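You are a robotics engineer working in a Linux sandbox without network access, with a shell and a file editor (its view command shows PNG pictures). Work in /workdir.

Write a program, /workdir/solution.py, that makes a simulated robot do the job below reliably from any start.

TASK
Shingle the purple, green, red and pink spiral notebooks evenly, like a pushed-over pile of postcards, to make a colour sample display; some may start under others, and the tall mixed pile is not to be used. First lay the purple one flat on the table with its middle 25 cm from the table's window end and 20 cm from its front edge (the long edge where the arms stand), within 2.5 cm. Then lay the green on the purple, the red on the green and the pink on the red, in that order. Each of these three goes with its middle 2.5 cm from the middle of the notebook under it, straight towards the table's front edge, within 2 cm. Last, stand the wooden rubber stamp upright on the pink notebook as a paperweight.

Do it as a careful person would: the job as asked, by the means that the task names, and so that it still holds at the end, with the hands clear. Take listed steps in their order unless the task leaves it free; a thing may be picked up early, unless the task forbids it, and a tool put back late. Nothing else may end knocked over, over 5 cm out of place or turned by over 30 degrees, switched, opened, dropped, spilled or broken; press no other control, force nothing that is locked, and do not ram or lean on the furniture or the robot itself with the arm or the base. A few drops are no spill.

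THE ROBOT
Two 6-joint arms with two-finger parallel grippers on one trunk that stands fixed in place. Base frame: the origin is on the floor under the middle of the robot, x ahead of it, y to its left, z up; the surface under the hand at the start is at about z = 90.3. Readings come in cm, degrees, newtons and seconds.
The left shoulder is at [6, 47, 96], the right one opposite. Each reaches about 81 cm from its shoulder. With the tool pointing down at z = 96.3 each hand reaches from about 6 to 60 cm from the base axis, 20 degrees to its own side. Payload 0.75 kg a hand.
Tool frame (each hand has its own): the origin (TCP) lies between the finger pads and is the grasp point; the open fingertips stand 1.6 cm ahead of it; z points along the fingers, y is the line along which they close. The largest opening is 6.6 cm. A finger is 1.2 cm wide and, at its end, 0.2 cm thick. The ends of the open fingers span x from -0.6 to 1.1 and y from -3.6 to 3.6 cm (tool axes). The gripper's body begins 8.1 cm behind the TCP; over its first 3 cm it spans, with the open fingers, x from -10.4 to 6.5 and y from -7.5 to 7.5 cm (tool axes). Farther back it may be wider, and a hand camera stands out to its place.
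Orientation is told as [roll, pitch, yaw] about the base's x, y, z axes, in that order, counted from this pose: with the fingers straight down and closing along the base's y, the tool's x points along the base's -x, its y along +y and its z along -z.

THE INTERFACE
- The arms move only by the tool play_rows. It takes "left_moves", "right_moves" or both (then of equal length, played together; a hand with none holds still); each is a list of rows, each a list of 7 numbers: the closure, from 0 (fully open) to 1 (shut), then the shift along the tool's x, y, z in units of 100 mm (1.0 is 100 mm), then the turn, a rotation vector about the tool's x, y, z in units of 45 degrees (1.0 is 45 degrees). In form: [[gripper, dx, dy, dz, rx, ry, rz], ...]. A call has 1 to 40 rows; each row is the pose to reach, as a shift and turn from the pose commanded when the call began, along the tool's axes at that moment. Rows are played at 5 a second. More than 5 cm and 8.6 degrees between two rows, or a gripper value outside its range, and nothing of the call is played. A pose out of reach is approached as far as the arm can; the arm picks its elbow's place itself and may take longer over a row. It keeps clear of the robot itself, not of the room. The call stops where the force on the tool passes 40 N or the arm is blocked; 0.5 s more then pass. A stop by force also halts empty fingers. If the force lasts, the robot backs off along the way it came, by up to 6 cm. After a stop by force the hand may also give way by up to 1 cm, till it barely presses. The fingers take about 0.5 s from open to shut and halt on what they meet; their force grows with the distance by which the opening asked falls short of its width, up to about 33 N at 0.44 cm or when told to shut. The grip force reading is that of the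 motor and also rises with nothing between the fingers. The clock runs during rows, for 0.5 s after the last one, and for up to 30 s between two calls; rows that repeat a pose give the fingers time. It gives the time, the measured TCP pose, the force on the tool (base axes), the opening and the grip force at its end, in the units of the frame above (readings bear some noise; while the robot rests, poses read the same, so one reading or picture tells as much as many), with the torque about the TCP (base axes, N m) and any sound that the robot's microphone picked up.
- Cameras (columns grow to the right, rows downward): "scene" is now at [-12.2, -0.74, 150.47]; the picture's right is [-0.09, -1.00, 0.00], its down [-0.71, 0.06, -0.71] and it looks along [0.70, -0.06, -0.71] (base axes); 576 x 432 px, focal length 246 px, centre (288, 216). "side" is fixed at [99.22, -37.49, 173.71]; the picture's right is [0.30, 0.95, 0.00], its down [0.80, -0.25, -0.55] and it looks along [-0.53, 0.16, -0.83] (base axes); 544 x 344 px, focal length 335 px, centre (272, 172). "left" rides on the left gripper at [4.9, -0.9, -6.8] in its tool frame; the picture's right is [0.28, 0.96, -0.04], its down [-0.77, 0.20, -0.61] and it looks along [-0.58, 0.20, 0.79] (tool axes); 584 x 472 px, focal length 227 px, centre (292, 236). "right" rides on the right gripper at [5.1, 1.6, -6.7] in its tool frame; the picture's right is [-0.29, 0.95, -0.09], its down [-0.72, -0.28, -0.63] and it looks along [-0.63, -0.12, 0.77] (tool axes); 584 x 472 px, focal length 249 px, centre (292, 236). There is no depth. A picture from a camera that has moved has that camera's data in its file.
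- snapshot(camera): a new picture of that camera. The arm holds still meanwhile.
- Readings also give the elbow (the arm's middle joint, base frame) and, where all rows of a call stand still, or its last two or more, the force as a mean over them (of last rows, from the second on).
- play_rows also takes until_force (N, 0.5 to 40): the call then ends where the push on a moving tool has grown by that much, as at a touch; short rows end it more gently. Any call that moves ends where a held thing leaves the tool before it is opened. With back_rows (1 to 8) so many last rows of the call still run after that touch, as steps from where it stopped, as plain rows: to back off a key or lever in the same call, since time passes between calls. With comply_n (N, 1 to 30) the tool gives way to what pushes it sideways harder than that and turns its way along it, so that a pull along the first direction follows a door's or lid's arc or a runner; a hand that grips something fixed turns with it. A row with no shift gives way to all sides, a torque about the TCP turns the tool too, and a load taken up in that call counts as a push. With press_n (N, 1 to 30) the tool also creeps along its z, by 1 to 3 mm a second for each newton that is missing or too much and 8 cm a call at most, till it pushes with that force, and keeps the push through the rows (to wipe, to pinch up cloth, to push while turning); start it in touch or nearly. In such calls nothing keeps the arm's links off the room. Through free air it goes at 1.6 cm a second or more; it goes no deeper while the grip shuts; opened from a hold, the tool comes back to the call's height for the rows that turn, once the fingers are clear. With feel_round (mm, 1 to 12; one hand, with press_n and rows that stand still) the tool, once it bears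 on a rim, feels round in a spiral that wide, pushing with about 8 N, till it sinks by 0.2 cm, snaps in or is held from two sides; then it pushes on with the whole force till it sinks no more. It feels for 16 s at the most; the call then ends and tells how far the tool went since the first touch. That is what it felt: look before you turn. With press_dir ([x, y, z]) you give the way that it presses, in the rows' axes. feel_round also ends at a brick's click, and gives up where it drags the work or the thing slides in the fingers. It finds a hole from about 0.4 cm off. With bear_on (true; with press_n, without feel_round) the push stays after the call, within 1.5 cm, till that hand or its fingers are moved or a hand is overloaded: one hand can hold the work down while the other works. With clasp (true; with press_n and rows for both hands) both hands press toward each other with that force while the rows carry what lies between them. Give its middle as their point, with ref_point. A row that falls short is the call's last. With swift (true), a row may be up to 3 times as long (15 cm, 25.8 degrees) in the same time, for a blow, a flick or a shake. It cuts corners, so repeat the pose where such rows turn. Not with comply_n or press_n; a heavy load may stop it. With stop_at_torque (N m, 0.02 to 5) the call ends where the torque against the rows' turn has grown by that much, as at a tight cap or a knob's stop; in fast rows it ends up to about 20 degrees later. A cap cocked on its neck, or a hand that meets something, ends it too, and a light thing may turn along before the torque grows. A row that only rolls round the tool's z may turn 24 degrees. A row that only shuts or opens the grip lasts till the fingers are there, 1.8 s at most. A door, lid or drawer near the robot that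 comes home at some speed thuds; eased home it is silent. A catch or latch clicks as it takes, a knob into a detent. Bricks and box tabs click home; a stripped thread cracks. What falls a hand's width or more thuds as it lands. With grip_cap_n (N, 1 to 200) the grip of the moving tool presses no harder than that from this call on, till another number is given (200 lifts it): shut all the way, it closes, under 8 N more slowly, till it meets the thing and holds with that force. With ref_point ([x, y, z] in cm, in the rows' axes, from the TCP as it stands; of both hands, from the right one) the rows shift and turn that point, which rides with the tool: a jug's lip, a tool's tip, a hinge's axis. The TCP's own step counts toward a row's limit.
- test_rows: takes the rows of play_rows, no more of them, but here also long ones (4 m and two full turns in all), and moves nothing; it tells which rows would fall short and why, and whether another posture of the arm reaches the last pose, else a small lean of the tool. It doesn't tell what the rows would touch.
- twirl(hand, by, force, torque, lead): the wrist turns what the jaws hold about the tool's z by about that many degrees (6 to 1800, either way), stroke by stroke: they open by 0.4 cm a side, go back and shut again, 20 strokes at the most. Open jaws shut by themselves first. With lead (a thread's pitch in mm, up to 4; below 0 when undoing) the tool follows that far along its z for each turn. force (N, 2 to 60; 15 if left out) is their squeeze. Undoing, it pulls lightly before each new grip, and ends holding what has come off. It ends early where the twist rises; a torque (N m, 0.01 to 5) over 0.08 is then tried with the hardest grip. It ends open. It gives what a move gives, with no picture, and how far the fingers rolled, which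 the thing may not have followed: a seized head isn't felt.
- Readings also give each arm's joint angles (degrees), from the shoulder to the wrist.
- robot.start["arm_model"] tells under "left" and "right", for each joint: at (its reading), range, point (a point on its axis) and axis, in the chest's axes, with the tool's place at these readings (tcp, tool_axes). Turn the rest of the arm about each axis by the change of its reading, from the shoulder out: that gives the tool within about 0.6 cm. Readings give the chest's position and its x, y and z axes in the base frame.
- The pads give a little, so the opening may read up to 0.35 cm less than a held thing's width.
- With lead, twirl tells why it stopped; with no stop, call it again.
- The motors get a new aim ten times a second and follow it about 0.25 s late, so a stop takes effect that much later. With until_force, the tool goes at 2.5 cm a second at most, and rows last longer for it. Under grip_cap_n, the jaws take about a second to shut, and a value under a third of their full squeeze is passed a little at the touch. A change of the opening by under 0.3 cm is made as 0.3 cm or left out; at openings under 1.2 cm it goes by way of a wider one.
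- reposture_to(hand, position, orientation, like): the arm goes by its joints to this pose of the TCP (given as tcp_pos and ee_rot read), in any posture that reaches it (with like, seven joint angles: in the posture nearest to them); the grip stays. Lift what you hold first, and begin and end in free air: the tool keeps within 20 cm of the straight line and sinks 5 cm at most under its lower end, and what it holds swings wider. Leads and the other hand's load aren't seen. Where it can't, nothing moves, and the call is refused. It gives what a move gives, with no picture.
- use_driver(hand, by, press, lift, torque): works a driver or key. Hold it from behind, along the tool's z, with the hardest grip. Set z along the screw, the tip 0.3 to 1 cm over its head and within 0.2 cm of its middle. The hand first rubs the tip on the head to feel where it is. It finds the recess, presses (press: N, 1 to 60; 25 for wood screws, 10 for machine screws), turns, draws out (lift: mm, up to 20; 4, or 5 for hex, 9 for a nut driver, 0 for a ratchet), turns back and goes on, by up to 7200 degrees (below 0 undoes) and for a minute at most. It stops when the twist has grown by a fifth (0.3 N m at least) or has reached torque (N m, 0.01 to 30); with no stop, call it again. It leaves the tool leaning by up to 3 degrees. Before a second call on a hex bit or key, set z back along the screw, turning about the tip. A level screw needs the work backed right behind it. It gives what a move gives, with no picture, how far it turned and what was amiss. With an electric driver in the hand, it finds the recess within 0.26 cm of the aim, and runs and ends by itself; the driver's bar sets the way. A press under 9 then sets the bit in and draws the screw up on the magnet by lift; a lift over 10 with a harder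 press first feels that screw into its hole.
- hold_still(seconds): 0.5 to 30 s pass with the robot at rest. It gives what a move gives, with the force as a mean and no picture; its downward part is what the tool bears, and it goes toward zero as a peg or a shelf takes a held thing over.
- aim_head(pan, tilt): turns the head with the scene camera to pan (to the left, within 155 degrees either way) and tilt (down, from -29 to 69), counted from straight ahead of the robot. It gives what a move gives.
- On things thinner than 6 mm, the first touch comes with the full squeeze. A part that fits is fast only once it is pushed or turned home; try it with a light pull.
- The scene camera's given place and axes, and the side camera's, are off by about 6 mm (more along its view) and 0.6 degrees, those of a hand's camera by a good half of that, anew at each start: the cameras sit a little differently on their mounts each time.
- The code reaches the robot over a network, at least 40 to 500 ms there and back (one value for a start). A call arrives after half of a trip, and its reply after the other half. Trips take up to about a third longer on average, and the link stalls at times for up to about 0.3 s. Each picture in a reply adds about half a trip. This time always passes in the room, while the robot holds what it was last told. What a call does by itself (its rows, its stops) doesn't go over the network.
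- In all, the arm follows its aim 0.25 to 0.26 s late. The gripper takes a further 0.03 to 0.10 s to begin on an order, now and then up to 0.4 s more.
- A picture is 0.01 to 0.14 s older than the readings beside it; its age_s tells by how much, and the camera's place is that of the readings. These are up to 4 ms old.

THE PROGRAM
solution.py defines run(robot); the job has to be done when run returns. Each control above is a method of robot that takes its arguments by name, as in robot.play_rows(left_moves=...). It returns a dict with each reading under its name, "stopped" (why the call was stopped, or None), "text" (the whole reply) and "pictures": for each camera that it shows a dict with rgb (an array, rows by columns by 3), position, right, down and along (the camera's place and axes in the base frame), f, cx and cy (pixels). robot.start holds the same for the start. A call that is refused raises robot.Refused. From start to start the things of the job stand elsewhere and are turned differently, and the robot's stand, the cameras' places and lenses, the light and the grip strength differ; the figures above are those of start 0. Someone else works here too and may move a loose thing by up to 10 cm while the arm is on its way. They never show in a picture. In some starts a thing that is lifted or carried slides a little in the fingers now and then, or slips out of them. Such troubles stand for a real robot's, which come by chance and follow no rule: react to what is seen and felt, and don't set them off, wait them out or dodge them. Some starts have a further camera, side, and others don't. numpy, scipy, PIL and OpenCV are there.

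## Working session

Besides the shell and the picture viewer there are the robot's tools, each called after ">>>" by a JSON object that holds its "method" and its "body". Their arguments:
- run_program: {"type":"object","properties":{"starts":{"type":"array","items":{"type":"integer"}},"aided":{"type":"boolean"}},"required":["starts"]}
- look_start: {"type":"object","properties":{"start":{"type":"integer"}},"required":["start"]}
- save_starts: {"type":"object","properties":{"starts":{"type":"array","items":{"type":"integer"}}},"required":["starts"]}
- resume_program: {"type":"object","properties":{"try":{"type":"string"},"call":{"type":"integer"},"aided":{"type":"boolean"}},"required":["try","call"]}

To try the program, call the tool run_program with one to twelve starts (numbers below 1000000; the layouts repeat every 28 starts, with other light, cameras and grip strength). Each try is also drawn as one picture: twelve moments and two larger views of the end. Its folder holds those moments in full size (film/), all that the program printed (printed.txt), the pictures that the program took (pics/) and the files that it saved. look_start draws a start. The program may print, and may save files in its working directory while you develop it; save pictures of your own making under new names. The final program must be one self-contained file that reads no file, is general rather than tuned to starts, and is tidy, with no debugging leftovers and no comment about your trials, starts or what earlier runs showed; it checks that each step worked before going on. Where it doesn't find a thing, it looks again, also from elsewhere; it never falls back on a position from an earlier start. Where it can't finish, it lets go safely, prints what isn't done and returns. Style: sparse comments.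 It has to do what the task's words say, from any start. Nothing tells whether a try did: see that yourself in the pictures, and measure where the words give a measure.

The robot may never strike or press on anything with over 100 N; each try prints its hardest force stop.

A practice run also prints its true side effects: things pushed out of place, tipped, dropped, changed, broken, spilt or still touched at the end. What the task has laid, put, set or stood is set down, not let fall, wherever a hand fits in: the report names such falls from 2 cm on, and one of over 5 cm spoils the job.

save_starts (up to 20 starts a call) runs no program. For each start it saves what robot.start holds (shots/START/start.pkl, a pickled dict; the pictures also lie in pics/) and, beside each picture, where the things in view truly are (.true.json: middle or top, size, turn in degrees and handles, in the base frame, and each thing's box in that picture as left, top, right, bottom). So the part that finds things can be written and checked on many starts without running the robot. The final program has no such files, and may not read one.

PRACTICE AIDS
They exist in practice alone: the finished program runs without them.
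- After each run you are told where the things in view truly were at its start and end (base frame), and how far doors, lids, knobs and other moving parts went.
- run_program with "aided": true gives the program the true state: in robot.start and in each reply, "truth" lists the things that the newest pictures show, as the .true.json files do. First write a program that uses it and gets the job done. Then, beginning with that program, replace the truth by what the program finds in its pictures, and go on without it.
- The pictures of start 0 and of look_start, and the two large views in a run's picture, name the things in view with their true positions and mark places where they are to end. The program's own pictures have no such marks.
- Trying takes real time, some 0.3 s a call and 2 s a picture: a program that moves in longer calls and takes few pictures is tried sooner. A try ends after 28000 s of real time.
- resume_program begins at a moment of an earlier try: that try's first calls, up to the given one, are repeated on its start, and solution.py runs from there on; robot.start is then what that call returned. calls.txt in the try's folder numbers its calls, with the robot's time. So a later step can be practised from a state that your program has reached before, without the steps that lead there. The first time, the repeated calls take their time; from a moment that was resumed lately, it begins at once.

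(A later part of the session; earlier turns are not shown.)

```bash
cd /workdir/dev; awk '$1>=150' ../runs/040_start526/notes.txt | grep -vE "miss |strip|shares|locate green" | tr -s ' ' | cut -c1-150 | head -40
```

```text
151 224s carried left tip [ -1.11 -25.5 7.49] F [ 2.5 23.4 1.2] open 0.7
152 224s truth s[ 3.7 -25.3 6.3] y-1 t9
152 224s held red [ 3.76 -25.64 7.09] 358.96 [1. 1. 1. 1. 1. 1. 1. 1.] err [ 0.06 -0.32 0.39] 0.38
152 224s resid left [-0.01 -0.01 0. ] 0.44
152 224s unmoved green [ 17.19 -25.05 1.6 ] -2.92 [1. 1. 1. 1. 1. 1. 1. 1.] err [ 0.09 -0.23 0.1 ] 0.51
156 228s truth s[ 11.1 -24.7 5.7] y-0 t25
160 232s down left tip [ 9.83 -25.04 7.52] F [-1.6 25.3 -1.8] open 0.7
165 243s truth s[ 14.4 -24.6 1.9] y1 t0
165 243s locate red [ 14.57 -24.87 2.4 ] 360.24 [1. 1. 1. 1. 1. 1. 1. 1.] err [ 0.16 -0.27 0.1 ] -0.34
165 243s locate pink [ 6.87 -11.36 0.8 ] 359.48 [1. 1. 1. 1.] err [ 0.17 -0.42 0.1 ] -0.09
165 243s slide pink [ 8.87 -11.36 0.8 ] [-4.27 -0.04 0. ]
168 249s align right pink [-0.18 0.1 -0.19 0.16 -0.42 -0.3 ] [1. 1. 1. 1.] drift 4.24
168 249s bias [-0.43 1.4 -0.67] [ 3. 4.95 -3.24] [67.5 15.6 0. 72.3 -4.4 67.8 -2.6]
172 256s pressed right tip [ 9.09 -10.98 0.44] F [1.5 3.4 9.2] open 0.0
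173 256s track pink [ 6.94 -11.32 0.8 ] 359.83 [0.2 0.8 1. 1. ] err [ 0.14 -0.38 0.1 ] 0.25
174 257s dragged right tip [ 5.74 -11.2 0.41] F [11.3 16.7 10.6] open 0.0
177 262s truth s[ 3. -11.3 0.3] y-0 t0
177 262s locate red [ 14.58 -24.86 2.4 ] 360.3 [1. 1. 1. 1. 1. 1. 1. 1.] err [ 0.17 -0.26 0.1 ] -0.27
177 262s locate pink [ 3.03 -11.76 0.8 ] 179.41 [1. 1. 1. 1.] err [ 0.03 -0.45 0.1 ] -0.16
180 268s mount left [0.06 0.35 0.13] [1. 1. 1. 0. 1. 0.17]
180 268s align left pink [ 0.05 0.04 -0.07 -0. -0.09 0.31] [0.75 1. 1. 1. ] drift -0.16
180 268s bias [-0.27 0.73 -0.82] [-1.95 2.4 -1.93] [102.4 21.4 0. 96.3 -63.3 91. 28.5]
186 275s under left tip [ -0.83 -11.67 0.98] F [ -1.1 -15.1 -8.9] open 5.02
187 277s shut left tip [ -1.21 -11.58 2.9 ] F [ 1.5 -2.2 -8.2] open 0.7
189 281s carried left tip [ -0.95 -25.59 8.51] F [ 2.9 23. 0.4] open 0.7
190 281s truth s[ 3.4 -25.1 7.4] y-1 t10
190 281s held pink [ 3.57 -25.77 8.16] 179.42 [0.8 1. 1. 1. ] err [ 0.18 -0.66 0.36] 0.85
190 281s resid left [ 0.19 -0.04 0. ] 1.23
190 281s unmoved red [ 14.58 -24.86 2.4 ] 360.3 [0.8 1. 1. 1. ] err [ 0.17 -0.26 0.1 ] -0.27
193 283s truth s[ 8.3 -24.3 6.4] y1 t25
198 289s down left tip [ 7.45 -24.82 7.89] F [-1.6 26. -1.9] open 0.7
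203 300s truth s[ 12. -24.3 2.7] y2 t0
203 300s locate pink [ 12.24 -24.92 3.2 ] 1.09 [1. 1. 1. 1.] err [ 0.23 -0.63 0.1 ] -0.48
203 300s stamp [ 40.42 -46.18 -0. ] 0.99 [-0.58 0.07 -0. ] 1.0
207 306s align right pink [-0.04 -0.22 -0.08 -0.07 0. -0.03] [1. 1. 1. 1.] drift 4.49
207 306s bias [-0.14 1.14 -0.47] [ 4.23 4.74 -3.92] [ 54.9 -16.8 0. 116.8 -4.5 40.7 -3.4]
210 312s stamp [ 40.77 -45.42 -0.31] 1.0 [ 0.6 0.25 -0.31] 0.82
212 314s stamp [ 40.75 -45.47 -0.47] 0.97 [ 2.77 0.75 -0.47] 0.39
216 319s stamp shut right tip [ 41.79 -45.27 3.52] F [ 8.6 2.5 -0.9] open 2.21
220 327s truth r[ 14.7 -24.8 10.4] y-31 t2
```

```bash
cd /workdir/dev; awk '$1>=128 && $1<151' ../runs/040_start526/notes.txt | grep -vE "miss |strip|shares|locate green" | tr -s ' ' | cut -c1-150 | tail -13; ls ../runs/039_start526/pics | grep png | awk -F_ '$1>=178 && $1<=202' | paste -sd' '; awk '$1>=160 && $1<=195{printf "%s:%s ",$1,substr($4,1,1)}' ../runs/039_start526/calls.txt; cat peek.py; python3 - <<'E'
import cv2,glob,numpy as np
f=[x for x in sorted(glob.glob('/workdir/runs/039_start526/pics/1[89]?_*.png')) if 'scene' not in x]
ims=[cv2.imread(x) for x in f][:2]
for n in (182,199): ims.append(cv2.resize(cv2.imread(f'/workdir/runs/039_start526/pics/{n}_scene.png')[220:279,238:288],None,fx=8,fy=8,interpolation=cv2.INTER_CUBIC))
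cv2.imwrite('/tmp/a.png',cv2.resize(np.hstack(ims),None,fx=.75,fy=.75))
E
```

```text
129 187s slide red [ 18.29 -11.17 0.8 ] [-7.57 0.07 0. ]
133 194s align right red [-0.05 0.04 -0.03 -0.01 -0.32 0.2 ] [1. 1. 1. 1. 0.35 1. 1. 1. ] drift 3.82
133 194s bias [-0.13 1.28 -0.48] [ 3.27 5.24 -3.27] [64.4 12.1 0. 79.7 -5. 58.5 -3. ]
136 200s pressed right tip [ 18.54 -10.92 0.61] F [0.7 3.3 8.9] open 0.0
137 200s track red [ 10.22 -11.47 1.6 ] 360.24 [0.7 1. 1. 1. 1. 1. 1. 1. ] err [0.22 0. 0.1 ] 0.66
138 202s dragged right tip [ 11.86 -11.12 0.62] F [12.3 18. 9.5] open 0.0
141 207s truth s[ 3.3 -11.4 1.1] y-1 t0 s[ 6.7 -10.9 0.3] y-0 t0
141 207s locate red [ 3.41 -11.5 1.6 ] 359.09 [1. 1. 1. 1. 1. 1. 1. 1.] err [ 0.11 -0.08 0.1 ] 0.52
143 212s mount left [-0.01 0.41 0.25] [1. 1. 1. 0. 1. 0.17]
143 212s align left red [-0.33 0.74 -0.81 -1.98 2.53 -2.11] [1. 1. 1. 0.95 1. 1. 1. 1. ] drift 5.08
143 212s bias [-0.34 0.74 -0.81] [-1.95 2.51 -2.07] [102.5 16.6 0. 101.7 -62.8 88.6 30.8]
148 218s under left tip [ -0.97 -11.38 1.84] F [ -2.4 -14.9 -7.3] open 5.03
149 220s shut left tip [ -1.26 -11.33 3.6 ] F [ 1.5 -1.9 -8.9] open 0.7
178_scene.png 182_scene.png 184_left.png 199_scene.png
160:p 161:s 162:p 163:p 164:p 165:p 166:p 167:p 168:p 169:p 170:p 171:p 172:p 173:p 174:p 175:s 176:p 177:p 178:p 179:p 180:p 181:p 182:p 183:p 184:p 185:p 186:p 187:p 188:p 189:p 190:p 191:p 192:p 193:p 194:p 195:p def run(robot):
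    for c in ('scene','right'):
        o=robot.snapshot(camera=c)
        if c=='scene':
            print([(t['centre'],t['yaw'],t['tilt']) for t in o['truth'] if t['name']=='spiral notebook' and t['centre'][1]>-40])
    print({k:v for k,v in o.items() if k.startswith('right_')})
```

View /tmp/a.png

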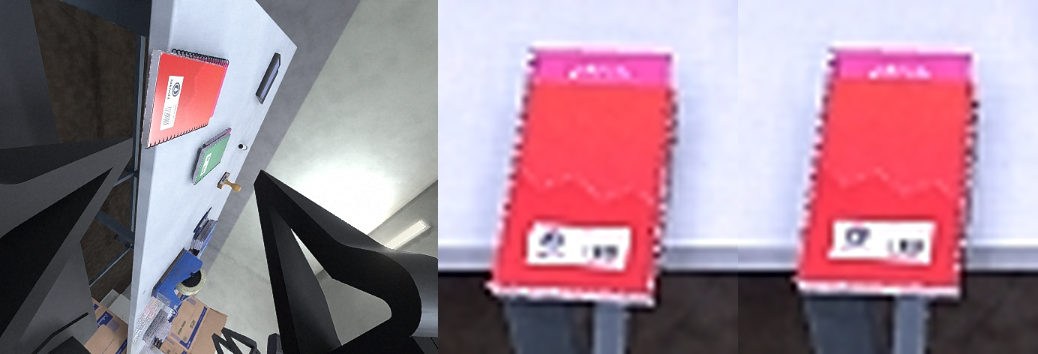

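```bash
cd /workdir/dev; awk '$1>=159 && $1<=175{printf "%s:%s:%s ",$1,$2,substr($4,1,1)}' ../runs/039_start526/calls.txt; sed "s/right/left/g; s/print({k:v for k,v in o.items()/print({k:v for k,v in robot.start.items()/" peek.py > ../solution.py
```

```text
159:231.8:s 160:236.9:p 161:237.1:s 162:238.6:p 163:239.4:p 164:240.7:p 165:241.6:p 166:242.6:p 167:243.4:p 168:245.3:p 169:246.2:p 170:248.0:p 171:248.9:p 172:250.7:p 173:252.2:p 174:256.3:p 175:256.5:s 
```

>>> {"method": "resume_program", "body": {"try": "039_start526", "call": 168, "aided": true}}

```text
start 526: the program ran to its end; ended at 246 s after 2 calls; force stops 0; side effects: none; picture: runs/041_start526/film.png
truly, at the start (base frame, cm): spiral notebook middle [35.7, -20.5, 91.6], turned -90.0 degrees; packing table window end top [51.6, -7.2, 90.5], turned -90.0 degrees; spiral notebook middle [37.2, -20.5, 90.8], turned -90.0 degrees; spiral notebook middle [35.5, 6.5, 91.6], turned -90.0 degrees; spiral notebook middle [37.0, 6.8, 90.8], turned -90.0 degrees; rubber stamp middle [63.7, -27.8, 94.4], turned -153.0 degrees; notebook cover middle [35.5, 6.7, 92.0], turned to -0.0 degrees (shut 0.0, open 185.0); notebook cover middle [37.0, 6.7, 91.2], turned to -0.0 degrees (shut 0.0, open 185.0); notebook cover middle [35.7, -20.3, 92.0], turned to -0.0 degrees (shut 0.0, open 185.0); notebook cover middle [37.2, -20.3, 91.2], turned to -0.0 degrees (shut 0.0, open 185.0); tape end middle [35.2, -53.8, 101.0], its own corners [[30.9, -52.6, 99.3], [30.9, -55.0, 99.3], [39.5, -55.0, 103.0], [39.5, -52.6, 103.0]], 100% lying open; tape reel middle [40.6, -53.8, 97.8], turned to 0.1 degrees (shut 0.0, open 360.0); tape dispenser middle [38.6, -53.8, 95.1], turned -90.0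 degrees; wire nippers middle [57.7, -44.9, 91.0], turned -64.0 degrees; nipper handle middle [58.2, -49.0, 91.0], turned to -0.0 degrees (shut 0.0, open 16.0); ink pad middle [71.2, 6.1, 91.3], turned -108.0 degrees
truly, at the end (base frame, cm): spiral notebook middle [43.1, -7.2, 90.8], turned -90.0 degrees; packing table window end top [51.6, -7.2, 90.5], turned -90.0 degrees; spiral notebook middle [40.7, -7.4, 91.6], turned -91.0 degrees; spiral notebook middle [26.6, 6.1, 91.6], turned -92.0 degrees; spiral notebook middle [29.2, 6.6, 90.8], turned -91.0 degrees; rubber stamp middle [63.7, -27.8, 94.4], turned -153.0 degrees; notebook cover middle [26.7, 6.3, 92.0], turned to -0.0 degrees (shut 0.0, open 185.0); notebook cover middle [29.2, 6.5, 91.2], turned to -0.0 degrees (shut 0.0, open 185.0); tape end middle [35.2, -53.8, 101.0], its own corners [[30.9, -52.6, 99.3], [30.9, -55.0, 99.3], [39.5, -55.0, 103.0], [39.5, -52.6, 103.0]], 100% lying open; tape reel middle [40.6, -53.8, 97.8], turned to 0.1 degrees (shut 0.0, open 360.0); tape dispenser middle [38.6, -53.8, 95.1], turned -90.0 degrees; notebook cover middle [40.7, -7.3, 92.0], turned to -0.0 degrees (shut 0.0, open 185.0); notebook cover middle [43.1, -7.0, 91.2], turned to -0.0 degrees (shut 0.0, open 185.0); wire nippers middle [57.7, -44.9, 91.0], turned -64.0 degrees; nipper handle middle [58.2, -49.0, 91.0], turned to -0.0 degrees (shut 0.0, open 16.0); notebook cover middle [61.6, -56.5, 95.2], turned to -0.0 degrees (shut 0.0, open 185.0)
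truly, parts that move: notebook cover turns from 0 (shut) to 185 (open) degrees: -0 at the start, -0 to -0 on the way, -0 at the end; notebook cover turns from 0 (shut) to 185 (open) degrees: -0 at the start, -0 to -0 on the way, -0 at the end; notebook cover turns from 0 (shut) to 185 (open) degrees: -0 at the start, -0 to -0 on the way, -0 at the end; notebook cover turns from 0 (shut) to 185 (open) degrees: -0 at the start, -0 to -0 on the way, -0 at the end; tape reel turns from 0 (shut) to 360 (open) degrees: 0.1 at the start, 0.1 to 0.1 on the way, 0.1 at the end; nipper handle turns from 0 (shut) to 16 (open) degrees: -0 at the start, -0 to -0 on the way, -0 at the end; notebook cover turns from 0 (shut) to 185 (open) degrees: -0 at the start, -0 to -0 on the way, -0 at the end; notebook cover turns from 0 (shut) to 185 (open) degrees: -0 at the start, -0 to -0 on the way, -0 at the end
[([43.1, -7.2, 90.8], -90.0, 0), ([40.7, -7.4, 91.6], -91.0, 0), ([26.6, 6.1, 91.6], -92.0, 0), ([29.2, 6.6, 90.8], -91.0, 0)]
{'left_tcp_pos': [19.64, 6.92, 95.41], 'left_ee_rot': [80.4, 1.3, -91.9], 'left_wrist_force': [1.8, -0.3, -7.2], 'left_ft_torque': [-0.07, 0.22, -0.36], 'left_opening': 0.0, 'left_grasp_force': 24.8, 'left_joint angles': [98.7, 26.8, 0.0, 108.5, -78.3, 88.1, 44.3], 'left_elbow': [3.19, 28.4, 120.09]}
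```

```bash
cd /workdir; cp dev/final_39.py solution.py; wc -l solution.py dev/p1.py dev/p2.py dev/p3.py; cat dev/p3.py
```

```text
  1256 solution.py
   481 dev/p1.py
   246 dev/p2.py
   580 dev/p3.py
  2563 total
from p2 import *  #DEV


@dataclass
class Pinch:
    """A grip this deep on a notebook's near end; twist and offset tell how the notebook sits in it."""
    arm: Arm
    depth: float
    twist: float = 0.0
    offset: tuple = (0.0, 0.0, 0.0)

    def pose(self, place, height, tilt, opening=0.0):
        """The notebook's near edge at this height above where it lies at this place."""
        edge = (place.near_edge - self.offset) * [1, 1, 0] + height * Z
        tip = edge + self.depth * tool_axes(tilt, place.skew)[:, 2]
        return self.arm.pinching(tip, tilt, place.skew - self.twist, opening)

    def clearing(self, place, height, tilt, opening=0.0):
        """As pose, but with the far edge at this height."""
        return self.pose(place, height + LENGTH * np.sin(np.radians(tilt)), tilt, opening)

    def vantage(self, book, yaw):
        """Before the notebook, far enough aside for the camera to see all of it."""
        pose = Pose(book.top + turn(yaw * Z) @ [-11, 0, 8.3], tool_axes(25, yaw, 90 * self.arm.side))
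        margin = self.arm.camera_at(pose).project(book.edges())[..., 1].min()
        return pose.shifted(np.clip((50 - margin) / 24, -1.0, 3.0) * pose.axes[:, 0])

    def take(self, book):
        arm, level = self.arm, book.top[2] - THICK
        under = self.pose(book, level - 1.0, 12, 5.0)
        arm.settle(under.shifted(-3 * book.ahead), within=0.5, pace=2.5)
        arm.settle(under, pace=1.0)
        state(arm, "under")  #DEV
        # The hand rises as the jaws shut, so that the upper finger never levers the notebook.
        arm.move(self.pose(book, level + 2.6, 12, 1.6), self.pose(book, level + 3.0, 12), pace=0.7, pause=1)
        state(arm, "shut")  #DEV
        if not 0.3 < arm.pose.opening < 1.1:
            self.put_back(book)
            raise Trouble(f"the pinch missed the {book.colour} notebook")

    def put_back(self, place):
        """Let go of a notebook whose near end stands out over the front edge."""
        arm, level = self.arm, place.top[2] - THICK
        under = self.pose(place, level - 1.0, 12, 5.0)
        arm.settle(self.pose(place, level + 3.3, 12), pace=1.0, within=0.4)
        arm.settle(self.pose(place, level + 2.6, 12, 1.6), under, pace=0.5, within=0.4)
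        arm.move(under.shifted(-5 * place.ahead), pace=1.0)

    def measure(self, view, book):
        pose = self.arm.pose
        along, lever = pose.axes[:, 2], LENGTH / 2 - self.depth
        yaw, slope = np.degrees([np.arctan2(along[1], along[0]), -np.arcsin(along[2])])
        held = book.squared_at(pose.tip + lever * along + THICK / 2 * Z)
        found = track_book(view, replace(held, slope=slope))
        seen(view, found or held, "held" if found else "held LOST")  #DEV
        if found: note("resid", self.arm.name, found.top - held.top, found.skew - yaw)  #DEV
        if found:
            self.twist = found.skew - yaw if abs(found.skew - yaw) > 3 else 0.0
            self.offset = tuple(0.7 * (found.top - held.top - lever * np.sin(np.radians(self.twist)) * Y))
            if self.twist: note("TWIST", self.twist)  #DEV

    def hover(self, place):
        goal = self.clearing(place, place.top[2] - THICK + 1.7, 25)
        self.arm.creep(replace(self.arm.pose, opening=0.0), goal, pace=3.2)

    def let_down(self, place):
        """Rest the far edge first, then lower the near edge on the opening lower finger."""
        arm, level = self.arm, place.top[2] - THICK
        self.hover(place)
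        arm.settle(self.clearing(place, level + 0.6, 25), pace=1.0, within=0.3)
        state(arm, "down")  #DEV
        if not arm.holding:
            raise Trouble(f"the {place.colour} notebook slipped")
        lowered = self.pose(place, max(level - 0.3, 0.8 + 0.7 * self.depth), 45, OPEN)
        arm.move(self.clearing(place, level + 0.3, 25, 1.6), lowered, pace=0.35)
        arm.move(lowered.shifted(-(self.depth + 1.5) * X), pace=0.5)
        arm.move(lowered.shifted(-6 * X + 4 * Z))


@dataclass
class KnobGrip:
    """A grip on the stamp's knob with the fingers tilted this much."""
    arm: Arm
    tilt: float

    def pose(self, foot, opening=0.0):
        return self.arm.pointing(foot + KNOB_HEIGHT * Z, self.tilt, opening, [0.1, 0, -0.5])

    def take(self, foot):
        """Close in on the stamp by the hand's camera and grip it; returns where it stands."""
        arm, floor = self.arm, foot[2]
        for standoff, leeway in (7.0, 4.0), (0.0, 1.8):
            pose = self.pose(foot, OPEN)
            arm.settle(pose.shifted(-standoff * pose.axes[:, 2]), within=0.4, pace=2.0)
            view = arm.look()
            found = find_stamp(view, floor, square(foot, leeway + 1), doubt=0.4)
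            note("stamp", found, find_stamp.score, *find_stamp.info[:2])  #DEV
            draw(view, find_stamp.info[2])  #DEV
            if found is None or norm(found - foot) > leeway:
                raise Lost("the stamp is not where it was")
            foot = found
        arm.settle(self.pose(foot, OPEN), within=0.25)
        arm.move(self.pose(foot), pace=0.5, pause=1)
        state(arm, "stamp shut")  #DEV
        if not arm.holding:
            arm.let_go()
            raise Trouble("the grip missed the stamp")
        return foot

    def hover(self, foot, height):
        """Lift the stamp to this height and bring it over this place."""
        arm, pose = self.arm, self.pose(foot + (height - foot[2]) * Z)
        rise = pose.position[2] - arm.pose.position[2]
        arm.settle(arm.pose.shifted(rise * Z, opening=0.0), pace=1.5, within=0.4)
        arm.move(pose, pace=1.5)

    def stand(self, foot):
        arm = self.arm
        arm.settle(self.pose(foot + 1.5 * Z), pace=1.5, within=0.3)
        arm.press(self.pose(foot + 0.7 * Z), pace=0.4, pause=8)
        state(arm, "stamp down")  #DEV
        note("  dz", arm.pose.position - self.pose(foot).position)  #DEV
        if abs(arm.pose.position[2] - self.pose(foot).position[2]) > 1.3:
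            raise Trouble("the stamp found no footing")
        arm.let_go()


def check_unmoved(view, book):
    seen(view, book, "unmoved" if lies_there(view, book) else "unmoved LOST")  #DEV
    if not lies_there(view, book):
        found = find_book(view, book.colour, book.top[2])
        if found and norm(found.top - book.top) > 1.2:
            raise Lost(f"the {book.colour} notebook has moved")


def lane_to(goal):
    return [goal, goal.shifted((BRINK - goal.top[0]) * X)]


def trail(book, stops):
    return [replace(book, top=top) for top in np.linspace([book.top, *stops[:-1]], stops, 12).reshape(-1, 3)]


def clearance(book, tops, obstacles):
    """The least gap to the obstacles, up to 2 cm, with the notebook at each of these points."""
    gaps = [replace(book, top=tops).gap_to(other) for other in obstacles]
    return np.min([*gaps, np.full(tops.shape[:-1], 2.0)], axis=0)


def free_places(book, obstacles, stretch=FRONT):
    """The points along this stretch of the front edge where the notebook has room."""
    tops = np.array([[book.brink, y, book.top[2]] for y in stretch])
    gaps = clearance(book, tops, obstacles)
    return tops[gaps >= min(1.5, gaps.max())]


def route(book, obstacles, places):
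    """The stops on the best way to one of these places: straight there, or round one corner."""
    def cost(start, end):
        squeeze = np.maximum(1.5 - clearance(book, np.linspace(start, end, 16), obstacles), 0)
        return np.linalg.norm(end - start, axis=-1) * np.mean(1 + 20 * squeeze ** 2, axis=0)

    corners, ends = grid((book.brink, 37.0, -56.0, -6.0), book.top[2], 1.5).reshape(-1, 1, 3), places[::5]
    direct, roundabout = cost(book.top, places), cost(book.top, corners) + cost(corners, ends)
    if direct.min() < 1.1 * roundabout.min() + 3:
        return [peak(places, -direct)]
    return [peak(corners, -roundabout.min(axis=1)), peak(ends, -roundabout.min(axis=0))]


def way_off(book, obstacles):
    """The shortest move along or across the notebook that gets it clear and keeps it on the table."""
    moves = np.r_[-18:-1:0.5, 1:18:0.5][:, None, None] * book.axes.T[:2]
    ends = book.top + moves
    safe = (ends[..., 0] > min(book.top[0] - 0.5, 3)) & (ends[..., 1] < max(book.top[1] + 0.5, -7))
    bother = np.linalg.norm(moves, axis=2) + 0.3 * moves[..., 0] + np.maximum(7 - ends[..., 0], 0)
    score = 5 * clearance(book, ends, obstacles) - bother
    return peak(moves[safe], score[safe])


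class Job:
    def __init__(self, robot):
        self.robot = robot
        self.room = Room()
        self.arms = [Arm(robot, name, self.room) for name in ("left", "right")]
        self.carrier = None
        self.overview = None
        self.levelled = False
        self.beneath = {}
        self.laid = []
        self.nudges = 0
        self.pushed = False
        self.missed = None
        self.stamp_home = None
        self.done = False

    def head_picture(self):
        return self.robot.snapshot(camera="scene")["pictures"]["scene"]

    def look(self, picture=None):
        picture = picture or self.head_picture()
        return View(picture["rgb"], Camera.of(picture).within(*self.room.table), self.room.drift)

    def arm_for(self, *places):
        return min(self.arms, key=lambda arm: max(norm(place - arm.shoulder) for place in places))

    def arm_behind(self, *books):
        return self.arm_for(*(book.wrist_place for book in books))

    def within_reach(self, book, goal):
        """The stretch of the front edge where an arm can straighten the notebook or take it to the goal."""
        limit = max(56.0, norm(goal.wrist_place - self.arm_behind(goal).shoulder))
        arms = [arm for arm in self.arms if book.askew or norm(goal.wrist_place - arm.shoulder) <= limit]
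        spans = np.array([abs(FRONT - arm.shoulder[1]) for arm in arms])
        shortest, longest = (24, 46) if book.askew else (14, 56)
        return FRONT[((spans > shortest) & (spans < longest)).any(axis=0)]

    def survey(self):
        for pan, tilt in (0, 48), (12, 42), (-12, 54):
            self.robot.aim_head(pan=pan, tilt=tilt)
            picture = self.head_picture()
            table = find_table(picture, ROUGH_HEIGHT)
            if table:
                break
        else:
            raise Trouble("the table's corner is not to be seen")
        self.overview, self.room.table = picture, table
        view = self.look(picture)
        book = self.locate(view, "red") or self.locate(view, "pink")
        if book:
            self.room.drift = view.drift_by(book)
        note("table", table[0], turn_of(table[1]), "drift", self.room.drift)  #DEV

    def level(self, books):
        """Take the table's height from a close look at a notebook that lies clear of the others."""
        book = max(books, key=lambda book: clearance(book, book.top, set(books) - {book}))
        arm = self.arm_for(book.top)
        error = arm.sight(book, arm.overlooking(book.top, arm.steepest(65, book.top)))
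        self.room.table = find_table(self.overview, ROUGH_HEIGHT - error[2] - SAG) or self.room.table
        note("table", self.room.table[0], turn_of(self.room.table[1]))  #DEV
        self.levelled = True

    def approach(self, arm, book, vantage, flat=True):
        """Align the arm by a notebook that lies flat; a large error may also mean that this was moved."""
        if not flat:
            return arm.settle(vantage, within=0.7)
        error = arm.sight(book, vantage)
        if norm(error[:3]) > 1.3:
            check_unmoved(self.look(), book)
            arm.correct(error)
            error = arm.sight(book, vantage)
        arm.correct(error)

    def views(self, first):
        """This view, then a fresh one, then one from either hand."""
        yield first
        yield self.look()
        for arm in self.arms:
            bearing = arm.bearing(FIRST_PLACE)
            arm.move(Pose(arm.shoulder + turn(bearing * Z) @ [28, 0, 18], tool_axes(85, bearing)))
            view = arm.look()
            arm.park()
            yield view

    def search(self, first, name, find):
        for view in self.views(first):
            found = find(view)
            if found is not None:
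                return found
            note("SEARCH LOST", name)  #DEV
        raise Trouble(f"the {name} is not to be seen")

    def pile_under(self, colour):
        lower = self.beneath.get(colour)
        return [lower, *self.pile_under(lower)] if lower else []

    def locate(self, view, colour):
        return find_book(view, colour, THICK * (1 + len(self.pile_under(colour))))

    def take_stock(self, view):
        """The notebooks that show; one of these no longer counts as laid until it is checked."""
        showing = {colour: book for colour in ORDER if (book := self.locate(view, colour))}
        if not self.levelled:
            self.beneath = guess_piles(view, showing)
            note("beneath", self.beneath)  #DEV
        self.beneath = {upper: lower for upper, lower in self.beneath.items() if lower not in showing}
        self.laid = list(takewhile(lambda book: book.colour not in showing, self.laid))
        half_hidden = {}
        for colour, book in showing.items():
            book = refit(view, book, THICK * (1 + len(self.pile_under(colour))))
            lower = self.beneath.get(colour)
            if lower:
                patch, width = bare_patch(view, lower, book, showing.values())
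                untidy = width > (4.5 if patch[0] > book.top[0] + 5 else 2.2) or colour == self.missed
                if not self.still_laid(lower, book, width, showing) and untidy:
                    half_hidden[lower] = replace(book, colour=lower, top=patch)
                    book = refit(view, book, THICK)
            showing[colour] = book
            if ORDER.index(colour) <= len(self.laid) + 1: seen(view, book, "locate")  #DEV
        return showing | half_hidden

    def still_laid(self, colour, upper, width, showing):
        """Check a covered notebook of the display by the width that shows of it."""
        if not self.laid or self.laid[-1].colour != colour:
            return False
        offset = abs(self.laid[-1].top - upper.top - THICK * X)
        expected = min(offset[:2].max(), 2 * COVER[2])
        note("strip", colour, width, expected)  #DEV
        buried = sum(book.gap_to(self.laid[-1]) < -1 for book in showing.values()) > 1
        if buried or abs(max(width, 1.7) - max(expected, 1.7)) < 1.8:
            return True
        self.laid.pop()
        return False

    @property
    def next_place(self):
        """One step on; steps that came out long must not add up, or the pile tips."""
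        if not self.laid:
            return FIRST_PLACE
        place = self.laid[-1].top + SHINGLE_STEP
        place[0] = max(place[0], self.laid[0].top[0] + len(self.laid) * SHINGLE_STEP[0])
        return place

    def advance(self):
        """Look at the table and do the next thing that is needed."""
        for arm in self.arms:
            arm.park()
        if self.overview is None:
            self.survey()
        view = self.look()
        if len(self.laid) == len(ORDER) and self.stamp_stands(view):
            self.done = True
            return
        loose = self.take_stock(view)
        if loose and not self.levelled:
            return self.level(list(loose.values()))
        for colour in ORDER[len(self.laid):]:
            topmost = next((upper for upper in loose if colour in self.pile_under(upper)), colour)
            book = loose.pop(topmost, None) or self.search(
                view, f"{colour} notebook", lambda view: self.locate(view, colour))
            others = list(loose.values())
            goal = book.squared_at(self.next_place)
            if topmost != colour:
                aside = route(book, [], free_places(book, others + lane_to(book) + lane_to(goal)))[-1]
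                return self.fetch(view, book, book.squared_at([BRINK + 1, aside[1], THICK]), others)
            miss = goal.top - book.top
            if abs(miss[2]) > THICK / 2 or norm(miss) > 4 or book.askew or self.nudges > 4:
                return self.fetch(view, book, goal, others)
            too_long, too_far = (0.35, 1.25) if self.nudges < 2 else (0.6, 1.6)
            note("miss", book.colour, miss, book.skew)  #DEV
            if norm(miss) > too_far or (self.laid and miss[0] > too_long):
                return self.adjust(book, goal, miss[0] > too_long)
            self.laid.append(book)
        self.move_stamp(self.search(view, "upright stamp", self.locate_stamp), self.stamp_place, self.laid[-1])

    def fetch(self, view, book, goal, others):
        """Take the notebook one step nearer to being laid at the goal."""
        foot = self.locate_stamp(view)
        if self.stamp_home is None:
            self.stamp_home = foot
        elif foot is not None and norm(foot - self.stamp_home) > 4:
            if min(place.beyond_rim(foot) for place in (book, goal, *self.laid)) < 2:
                return self.move_stamp(foot, self.stamp_home, book)
        fixed = self.laid if foot is None else [*self.laid, Book("wood", foot, 0.0, False)]
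        gap = clearance(book, book.top, others + self.laid)
        stretch = self.within_reach(book, goal)
        at_edge = gap > 0 and book.top[0] < book.brink + 0.9 and abs(stretch - book.top[1]).min() < 1.5
        stops = route(book, fixed, free_places(book, fixed, stretch))
        reserved = lane_to(goal) + (trail(book, stops) if gap > TOUCHING and not at_edge else [])
        for other in others:
            if other.colour not in self.beneath.values() and min(map(other.gap_to, reserved)) < TOUCHING:
                obstacles = [thing for thing in (book, *others, *fixed) if thing is not other]
                stops = route(other, obstacles, free_places(other, obstacles + reserved))
                return self.bring(view, other, stops[0], obstacles)
        if not at_edge:
            return self.bring(view, book, stops[0], others + fixed)
        if book.askew:
            return self.straighten(book)
        self.carry(book, goal)

    def bring(self, view, book, stop, obstacles):
        """Slide the notebook towards this point, once it is clear of the others."""
        others = [thing for thing in obstacles if thing.colour in ORDER]
        supports = [other for other in others if book.gap_to(other) < TOUCHING]
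        if supports:
            return self.part(view, book, max(supports, key=lambda other: other.top[2]), obstacles)
        arm, spot, way = self.arm_for(book.top, FIRST_PLACE), book.top + 2 * X, stop - book.top
        if arm.steepest(65, spot) < 50:
            # At full stretch the hand's camera would touch down before the fingers.
            spot, way = book.spot_near(arm.shoulder, 2.5), way * min(1.0, 10 / norm(way))
        if book.top[2] > 1.5 * THICK:
            # Go in short strokes while it is not sure that the lower notebook comes along.
            patch, width = bare_patch(view, self.beneath[book.colour], book, others)
            note("patch", patch, width)  #DEV
            if width > 2.0:
                spot = patch
            else:
                way /= int(norm(way) / (4.2 - max(width, 1.0))) + 1
        self.slide(arm, book, spot, way)

    def slide(self, arm, book, spot, way, flat=True):
        """Press on this spot and draw the notebook along."""
        note("slide", book.colour, spot, way)  #DEV
        tilt = arm.steepest(65, spot, spot + way)
        self.approach(arm, book, arm.overlooking(book.top, tilt), flat)
        touch = arm.pointing(spot + 0.5 * Z, tilt)
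        arm.touch_down(touch, pause=8 if flat else 25)
        view = self.look()
        found = track_book(view, book)
        seen(view, found or book, "track" if found else "track LOST")  #DEV
        if flat and found is None and not lies_there(view, book):
            raise Lost(f"the {book.colour} notebook is not under the fingers")
        arm.drag(touch.shifted(book.top + way - (found or book).top))

    def part(self, view, book, support, obstacles):
        """Get a notebook off one that it may lean on: push its high end and draw its low end by turns."""
        arm = self.carrier or self.arm_for(book.top, FIRST_PLACE)
        book = refit(view, book, THICK + support.top[2] / 2)
        way = way_off(book, obstacles)
        self.pushed, self.missed = not self.pushed, None
        note("PART", self.pushed, book.top, book.skew, way)  #DEV
        if self.pushed:
            direction = way / norm(way)
            spot = book.spot_near(support.top - 20 * direction, 1.5) - 2.5 * direction
            spot[2] = support.top[2] + 0.5
            self.push(arm, book, spot, direction, norm(way) + 1, flat=False)
        else:
            spot = view.camera.behind(book.spot_near(2 * book.top - support.top, 2.5), 2 * THICK)
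            spot[0] = max(spot[0], 2.0)
            self.slide(arm, book, spot, way, flat=False)

    def straighten(self, book):
        """Pinch a notebook that lies askew by its near corner and swing it round its middle."""
        depth, yaw = 1.4, np.clip(book.skew / 2, -22, 22)
        ahead = turn(yaw * Z) @ X
        # The pinch is led by where a notebook would lie that is square to the fingers.
        offset = book.spot_near(book.top - 9 * ahead, depth) + (LENGTH / 2 - depth) * ahead - book.top
        before = replace(book, top=book.top + offset, heading=yaw)
        after = replace(book, top=[BRINK + 0.3, *book.top[1:]] + turn(-2 * yaw * Z) @ offset, heading=-yaw)
        arm = self.arm_behind(before, after)
        pinch = Pinch(arm, depth)
        self.approach(arm, book, pinch.vantage(book, yaw))
        height = max(len(self.laid), 2) * THICK + 1.0
        with self.lifted(pinch, before, height):
            arm.move(pinch.clearing(after, height, 12), pace=1.0)
        state(arm, "SWUNG")  #DEV
        pinch.put_back(after)

    @contextmanager
    def lifted(self, pinch, book, height):
        """Hold the notebook up, and put it back if anything goes wrong."""
        self.missed = book.colour
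        pinch.take(book)
        self.missed, self.nudges = None, 0
        raised = pinch.clearing(book.shifted(X), height, 10)
        try:
            pinch.arm.settle(raised, within=0.6, pace=1.5)
            yield
        except Trouble:
            if pinch.arm.holding:
                pinch.arm.move(raised, pace=1.5)
                pinch.put_back(book)
            raise

    def carry(self, book, goal):
        arm = self.carrier = self.arm_behind(book, goal)
        pinch = Pinch(arm, 1.25 if book.top[2] > 1.5 * THICK else 1.8)
        lower = self.laid[-1] if goal.top[2] > 1.5 * THICK else None
        height = max(goal.top[2], book.top[2], 2 * THICK) + 1.0
        in_front = pinch.clearing(lane_to(goal)[1].shifted(X), height, 10)
        self.approach(arm, book, pinch.vantage(book, book.skew))
        with self.lifted(pinch, book, height):
            arm.move(in_front, pace=1.5)
            state(arm, "carried")  #DEV
            view = self.look()
            self.beneath.pop(book.colour, None)
            pinch.measure(view, book)
            if lower:
                check_unmoved(view, lower)
                pinch.hover(goal.shifted(-3 * X))
                if not end_shows(self.look(), lower):
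                    note("END LOST")  #DEV
                    arm.move(in_front, pace=1.5)
                    check_unmoved(self.look(), lower)
                self.beneath[book.colour] = lower.colour
            pinch.let_down(goal.shifted(-0.1 * X))

    def adjust(self, book, goal, juts_out):
        """Move a notebook that lies nearly right the rest of the way."""
        self.nudges += 1
        arm, miss = self.carrier or self.arm_for(book.top), goal.top - book.top
        if not self.laid:
            return self.slide(arm, book, book.top, miss)
        way = np.sign(miss) * (X if juts_out or abs(miss[0]) > abs(miss[1]) else Y)
        spot = book.top - way * [LENGTH / 2, WIDTH / 2, 0] - 0.5 * Z
        if juts_out:
            # Its near edge may have tipped onto the table.
            spot[2] = 0.6
        self.push(arm, book, spot, way, way @ miss + 0.15 * self.nudges, flat=miss[0] < 1.35)

    def push(self, arm, book, spot, way, distance, flat=True):
        """Push the notebook at this spot of its edge."""
        # Leaning fingers that draw towards the shoulder meet the edge before their tips do.
        lead = 1.3 if way @ (book.top - arm.shoulder) < 0 else 0.2
        tilt = arm.steepest(65, spot + 3 * Z - (lead + 2.5) * way, spot + distance * way)
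        self.approach(arm, book, arm.overlooking(book.top, tilt), flat)
        start, end = (arm.pointing(spot + (along - lead) * way, tilt) for along in (-1.5, distance))
        above = start.shifted(1.2 * Z - way)
        arm.settle(above.shifted(2 * Z), above, within=0.4, pace=2.5)
        arm.creep(above, start)
        arm.creep(start, end)
        state(arm, "NUDGED")  #DEV
        note("  aim", end.tip)  #DEV
        arm.creep(end, end.shifted(2 * Z - 1.5 * way))

    @property
    def stamp_place(self):
        """On the top notebook, but also above the bottom one so that the pile cannot tip."""
        bottom, top = self.laid[0].top, self.laid[-1].top
        return top + np.clip(bottom[0] - 4.8 - top[0], 1.0, 3.0) * X

    def locate_stamp(self, view):
        """The stamp's foot, on the display or on the table."""
        foot = find_stamp(view)
        for book in reversed(self.laid):
            if foot is not None and book.beyond_rim(view.camera.behind(foot, book.top[2])) < -0.5:
                return find_stamp(view, book.top[2], square(book.top, 9))
        return foot

    def stamp_stands(self, view):
        top = self.laid[-1]
        foot, found = self.locate_stamp(view), track_book(view, top)
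        note("stands?", foot, self.stamp_place, find_stamp.score, found and found.top - top.top, track_book.share)  #DEV
        if foot is None or found is None:
            return False
        return norm(foot - self.stamp_place) < 2 and norm(found.top - top.top) < 1.2

    def move_stamp(self, foot, goal, landmark):
        note("stamp", foot, find_stamp.score, *find_stamp.info[:2])  #DEV
        arm = self.arm_for(foot, goal)
        height = len(self.laid) * THICK + 1.8
        knobs = [place + (height - place[2] + KNOB_HEIGHT) * Z for place in (foot, goal)]
        grip = KnobGrip(arm, arm.steepest(50, *knobs))
        with suppress(Lost):
            self.approach(arm, landmark, arm.overlooking(landmark.top, grip.tilt))
        foot = grip.take(foot)
        try:
            grip.hover(goal, height)
            check_unmoved(self.look(), landmark)
            grip.stand(goal)
        except Trouble:
            if arm.holding:
                grip.hover(foot, height)
                grip.stand(foot)
            raise

    def left_undone(self):
        return [f"laying the {colour} notebook" for colour in ORDER[len(self.laid):]] + ["standing the stamp on top"]


def run(robot):
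    robot = Spy(robot)  #DEV
    job = Job(robot)
    setbacks = 0
    for _ in range(MOST_STEPS):
        try:
            job.advance()
        except (Trouble, robot.Refused) as trouble:
            print(f"Setback: {trouble}")
            note("TROUBLE", str(trouble))  #DEV
            setbacks += 1
            for arm in job.arms:
                with suppress(Trouble, robot.Refused):
                    arm.withdraw()
        if job.done or setbacks > MOST_SETBACKS:
            break
    for arm in job.arms:
        with suppress(Trouble, robot.Refused):
            arm.withdraw()
    print("Done." if job.done else f"Not done: {', '.join(job.left_undone())}.")
    robot.save()  #DEV
```

```bash
cd /workdir/dev; cat p2.py
```

```text
from p1 import *  #DEV


def tool_axes(tilt, yaw, roll=0.0):
    """Fingers tilted below the horizon; the jaws close sideways at roll 0, up and down at 90."""
    return turn(yaw * Z) @ turn((tilt - 90) * Y) @ DOWN @ turn(roll * Z)


@dataclass(frozen=True, eq=False)
class Pose:
    position: np.ndarray
    axes: np.ndarray
    opening: float = OPEN

    @property
    def tip(self):
        return self.position + self.axes @ FINGERTIP

    def shifted(self, by, **changes):
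        return replace(self, position=self.position + by, **changes)

    def steps_to(self, goal, pace):
        shift, swing = goal.position - self.position, turn_of(goal.axes @ self.axes.T)
        spread = goal.opening - self.opening
        count = int(max(norm(shift) / pace, norm(swing) / 8.0, abs(spread) / 2 / pace)) + 1
        return [Pose(self.position + s * shift, turn(s * swing) @ self.axes, self.opening + s * spread)
                for s in np.arange(1, count + 1) / count]

    def row_to(self, goal):
        shift = self.axes.T @ (goal.position - self.position)
        closure = np.clip(1 - goal.opening / OPEN, 0, 1)
        return np.r_[closure, shift / 10, turn_of(self.axes.T @ goal.axes) / 45].tolist()


class Bias:
    """Kalman estimate of how an arm misreads its pose: joint offsets, a shift and a turn."""

    def __init__(self, model):
        self.model = model
        self.errors = np.zeros(13)
        self.doubt = np.diag(np.repeat([2.0, 0.5], [7, 6]) ** 2)

    def influence(self, angles):
        """How each error shifts and turns the tool at these joint angles, in the base frame."""
        points, axes = np.array([*self.model["point"], self.model["tcp"]]), np.array(self.model["axis"])
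        for joint, change in enumerate(np.subtract(angles, self.model["at"])):
            swing = turn(change * axes[joint]).T
            points[joint:] = points[joint] + (points[joint:] - points[joint]) @ swing
            axes[joint:] = axes[joint:] @ swing
        shifts = np.radians(np.cross(axes, points[-1] - points[:-1]))
        return np.hstack([np.vstack([shifts.T, axes.T]), np.eye(6)])

    def at(self, angles):
        shift, swing = np.split(self.influence(angles) @ self.errors, 2)
        return shift, turn(swing)

    def update(self, angles, surprise):
        influence = self.influence(angles)
        self.doubt += np.diag(np.repeat([0.0, 0.18], [7, 6]) ** 2)
        noise = np.diag(np.repeat([0.05, 0.2], 3) ** 2)
        gain = self.doubt @ influence.T @ np.linalg.inv(influence @ self.doubt @ influence.T + noise)
        self.errors += gain @ surprise
        self.doubt -= gain @ influence @ self.doubt


@dataclass
class Room:
    """What is known of the room: the table frame's origin and axes, and the drift of the hues."""
    table: tuple = (ROUGH_HEIGHT * Z, np.eye(3))
    drift: float = 0.0


class Arm:
    """An arm that is moved by true poses in the table frame."""

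    def __init__(self, robot, name, room):
        self.robot, self.name, self.room = robot, name, room
        self.side = 1 if name == "left" else -1
        self.reply = robot.start
        self.model = robot.start["arm_model"][name]
        self.bias = Bias(self.model)
        self.aim = replace(self.reading, opening=OPEN)
        self.mount = Camera.of(robot.start["pictures"][name]).within(self.aim.position, self.aim.axes)
        self.true_mount = None

    @property
    def angles(self):
        return self.reply[f"{self.name}_joint angles"]

    @property
    def reading(self):
        position, angles, opening = (self.reply[f"{self.name}_{key}"] for key in ("tcp_pos", "ee_rot", "opening"))
        axes = Rotation.from_euler("xyz", angles, degrees=True).as_matrix() @ DOWN
        return Pose(np.array(position, float), axes, opening)

    @property
    def pose(self):
        (origin, axes), (shift, swing), reading = self.room.table, self.bias.at(self.angles), self.reading
        return Pose(axes.T @ (reading.position + shift - origin), axes.T @ swing @ reading.axes, reading.opening)

    @property
    def shoulder(self):
        origin, axes = self.room.table
        return axes.T @ (np.add(self.robot.start["chest position"], self.model["point"][1]) - origin)

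    @property
    def rest(self):
        return Pose(self.shoulder + [22.0, -5.0 * self.side, 16.0], tool_axes(80, 0.0))

    @property
    def parked(self):
        return norm(self.pose.position - self.rest.position) < 5

    @property
    def holding(self):
        return self.aim.opening < 0.1 and self.reading.opening > 0.3

    def as_read(self, pose):
        (origin, axes), (shift, swing) = self.room.table, self.bias.at(self.angles)
        return Pose(origin + axes @ pose.position - shift, swing.T @ axes @ pose.axes, pose.opening)

    def stretch(self, pose):
        return norm(pose.position - WRIST * pose.axes[:, 2] - self.shoulder)

    def bearing(self, point):
        x, y, _ = point - self.shoulder
        return np.degrees(np.arctan2(y, x))

    def pointing(self, place, tilt, opening=0.0, point=FINGERTIP):
        """This point of the tool at this place, with the fingers leaning away from the shoulder."""
        axes = tool_axes(tilt, self.bearing(place))
        return Pose(place - axes @ point, axes, opening)

    def overlooking(self, place, tilt):
        return self.pointing(place, tilt, OPEN, 16 * Z)

    def steepest(self, tilt, *places):
        while tilt > 30 and max(self.stretch(self.pointing(place, tilt)) for place in places) > 57.5:
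            tilt -= 5
        return tilt

    def pinching(self, tip, tilt, yaw, opening):
        """One finger above the other, the lower one's tip at this place."""
        axes = tool_axes(tilt, yaw, 90 * self.side)
        half_gap = self.side * max(opening, THICK) / 2 * Y
        return Pose(tip + axes @ (half_gap - FINGERTIP), axes, opening)

    def move(self, *poses, pace=4.0, pause=0, **options):
        path = [self.aim]
        for pose in poses:
            path += path[-1].steps_to(self.as_read(pose), pace)
        path = path[1:] + path[-1:] * pause
        while path:
            part, path = path[:40], path[40:]
            rows = [self.aim.row_to(pose) for pose in part]
            self.reply = self.robot.play_rows(**{f"{self.name}_moves": rows}, **options)
            self.aim = part[-1]
            if self.reply["stopped"] or "out of reach" in self.reply["text"]:
                self.resync()
                raise Trouble(f"the {self.name} arm stopped: {self.reply['stopped'] or 'out of reach'}")

    def resync(self):
        self.aim = replace(self.reading, opening=self.aim.opening)

    def settle(self, *poses, within=0.2, **options):
        """Move, then take out what the soft joints leave short of the last pose."""
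        self.move(*poses, **options)
        goal = poses[-1]
        for _ in range(4):
            self.resync()
            if norm(goal.tip - self.pose.tip) < within and norm(turn_of(goal.axes @ self.pose.axes.T)) < 7 * within:
                break
            self.move(goal)
        if norm(goal.tip - self.pose.tip) > within + 1:
            raise Trouble(f"the {self.name} arm falls short")

    def creep(self, start, goal, pace=0.5):
        """Follow a line closely: each short step takes out what the last one left."""
        for pose in start.steps_to(goal, pace):
            self.resync()
            self.move(pose, pace=1.5)

    def press(self, *poses, **options):
        down = self.aim.axes.T @ -Z
        self.move(*poses, press_n=3, press_dir=down.tolist(), **options)

    def touch_down(self, pose, pause):
        """Feel down from this pose until the fingertips press lightly."""
        self.settle(pose.shifted(0.5 * Z), within=0.4, pace=2.5)
        self.press(pose, pause=pause)
        state(self, "pressed")  #DEV

    def drag(self, pose):
        self.press(pose, pace=1.0)
        state(self, "dragged")  #DEV
        self.move(pose.shifted(3.5 * Z), pace=1.0)
        self.resync()

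    def camera_at(self, pose):
        return (self.true_mount or self.mount).carried(pose.position, pose.axes)

    def look(self):
        picture = self.robot.snapshot(camera=self.name)["pictures"][self.name]
        view = View(picture["rgb"], self.camera_at(self.pose), self.room.drift)
        if self.true_mount is None and self.reading.opening > OPEN - 0.2:
            self.true_mount = mount_by_fingers(view, self.mount)
            note("mount", self.name, *mount_by_fingers.info)  #DEV
            view.camera = self.camera_at(self.pose)
        return view

    def sight(self, book, vantage):
        """The error of the arm's pose, by a look at a notebook whose place is known."""
        self.settle(vantage, within=0.7)
        view = self.look()
        error = error_by_book(view, self.pose, book)
        note("align", self.name, book.colour, *error_by_book.info[:2], "drift", view.drift - self.room.drift)  #DEV
        draw(view, error_by_book.info[3].project(error_by_book.info[2]))  #DEV
        if error is None or norm(error[:3]) > 4.5:
            raise Lost(f"the {book.colour} notebook is not where it was")
        return error

    def correct(self, error):
        self.bias.update(self.angles, (error.reshape(2, 3) @ self.room.table[1].T).ravel())
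        note("  bias", self.bias.at(self.angles)[0], turn_of(self.bias.at(self.angles)[1]), self.angles)  #DEV

    def park(self):
        if not self.parked:
            pose = replace(self.pose, opening=self.aim.opening)
            way = turn(self.bearing(pose.position) * Z) @ [-0.6, 0, 1] if self.stretch(pose) > 45 else Z
            self.move(pose.shifted(max(0.0, 16 - pose.position[2]) * way), self.rest, pace=4.8)

    def let_go(self):
        self.resync()
        pose = replace(self.pose, opening=OPEN)
        self.move(pose, pace=0.6)
        self.move(pose.shifted(-6 * pose.axes[:, 2]), pace=1.5)

    def withdraw(self):
        """Set down whatever is still held and back away."""
        if self.holding:
            self.press(replace(self.pose, opening=0.0), pause=20)
            self.let_go()
        elif not self.parked:
            pose = replace(self.pose, opening=self.aim.opening)
            self.move(pose.shifted(6 * (Z if pose.opening < 0.1 else -pose.axes[:, 2])), pace=1.5)
        self.park()
```

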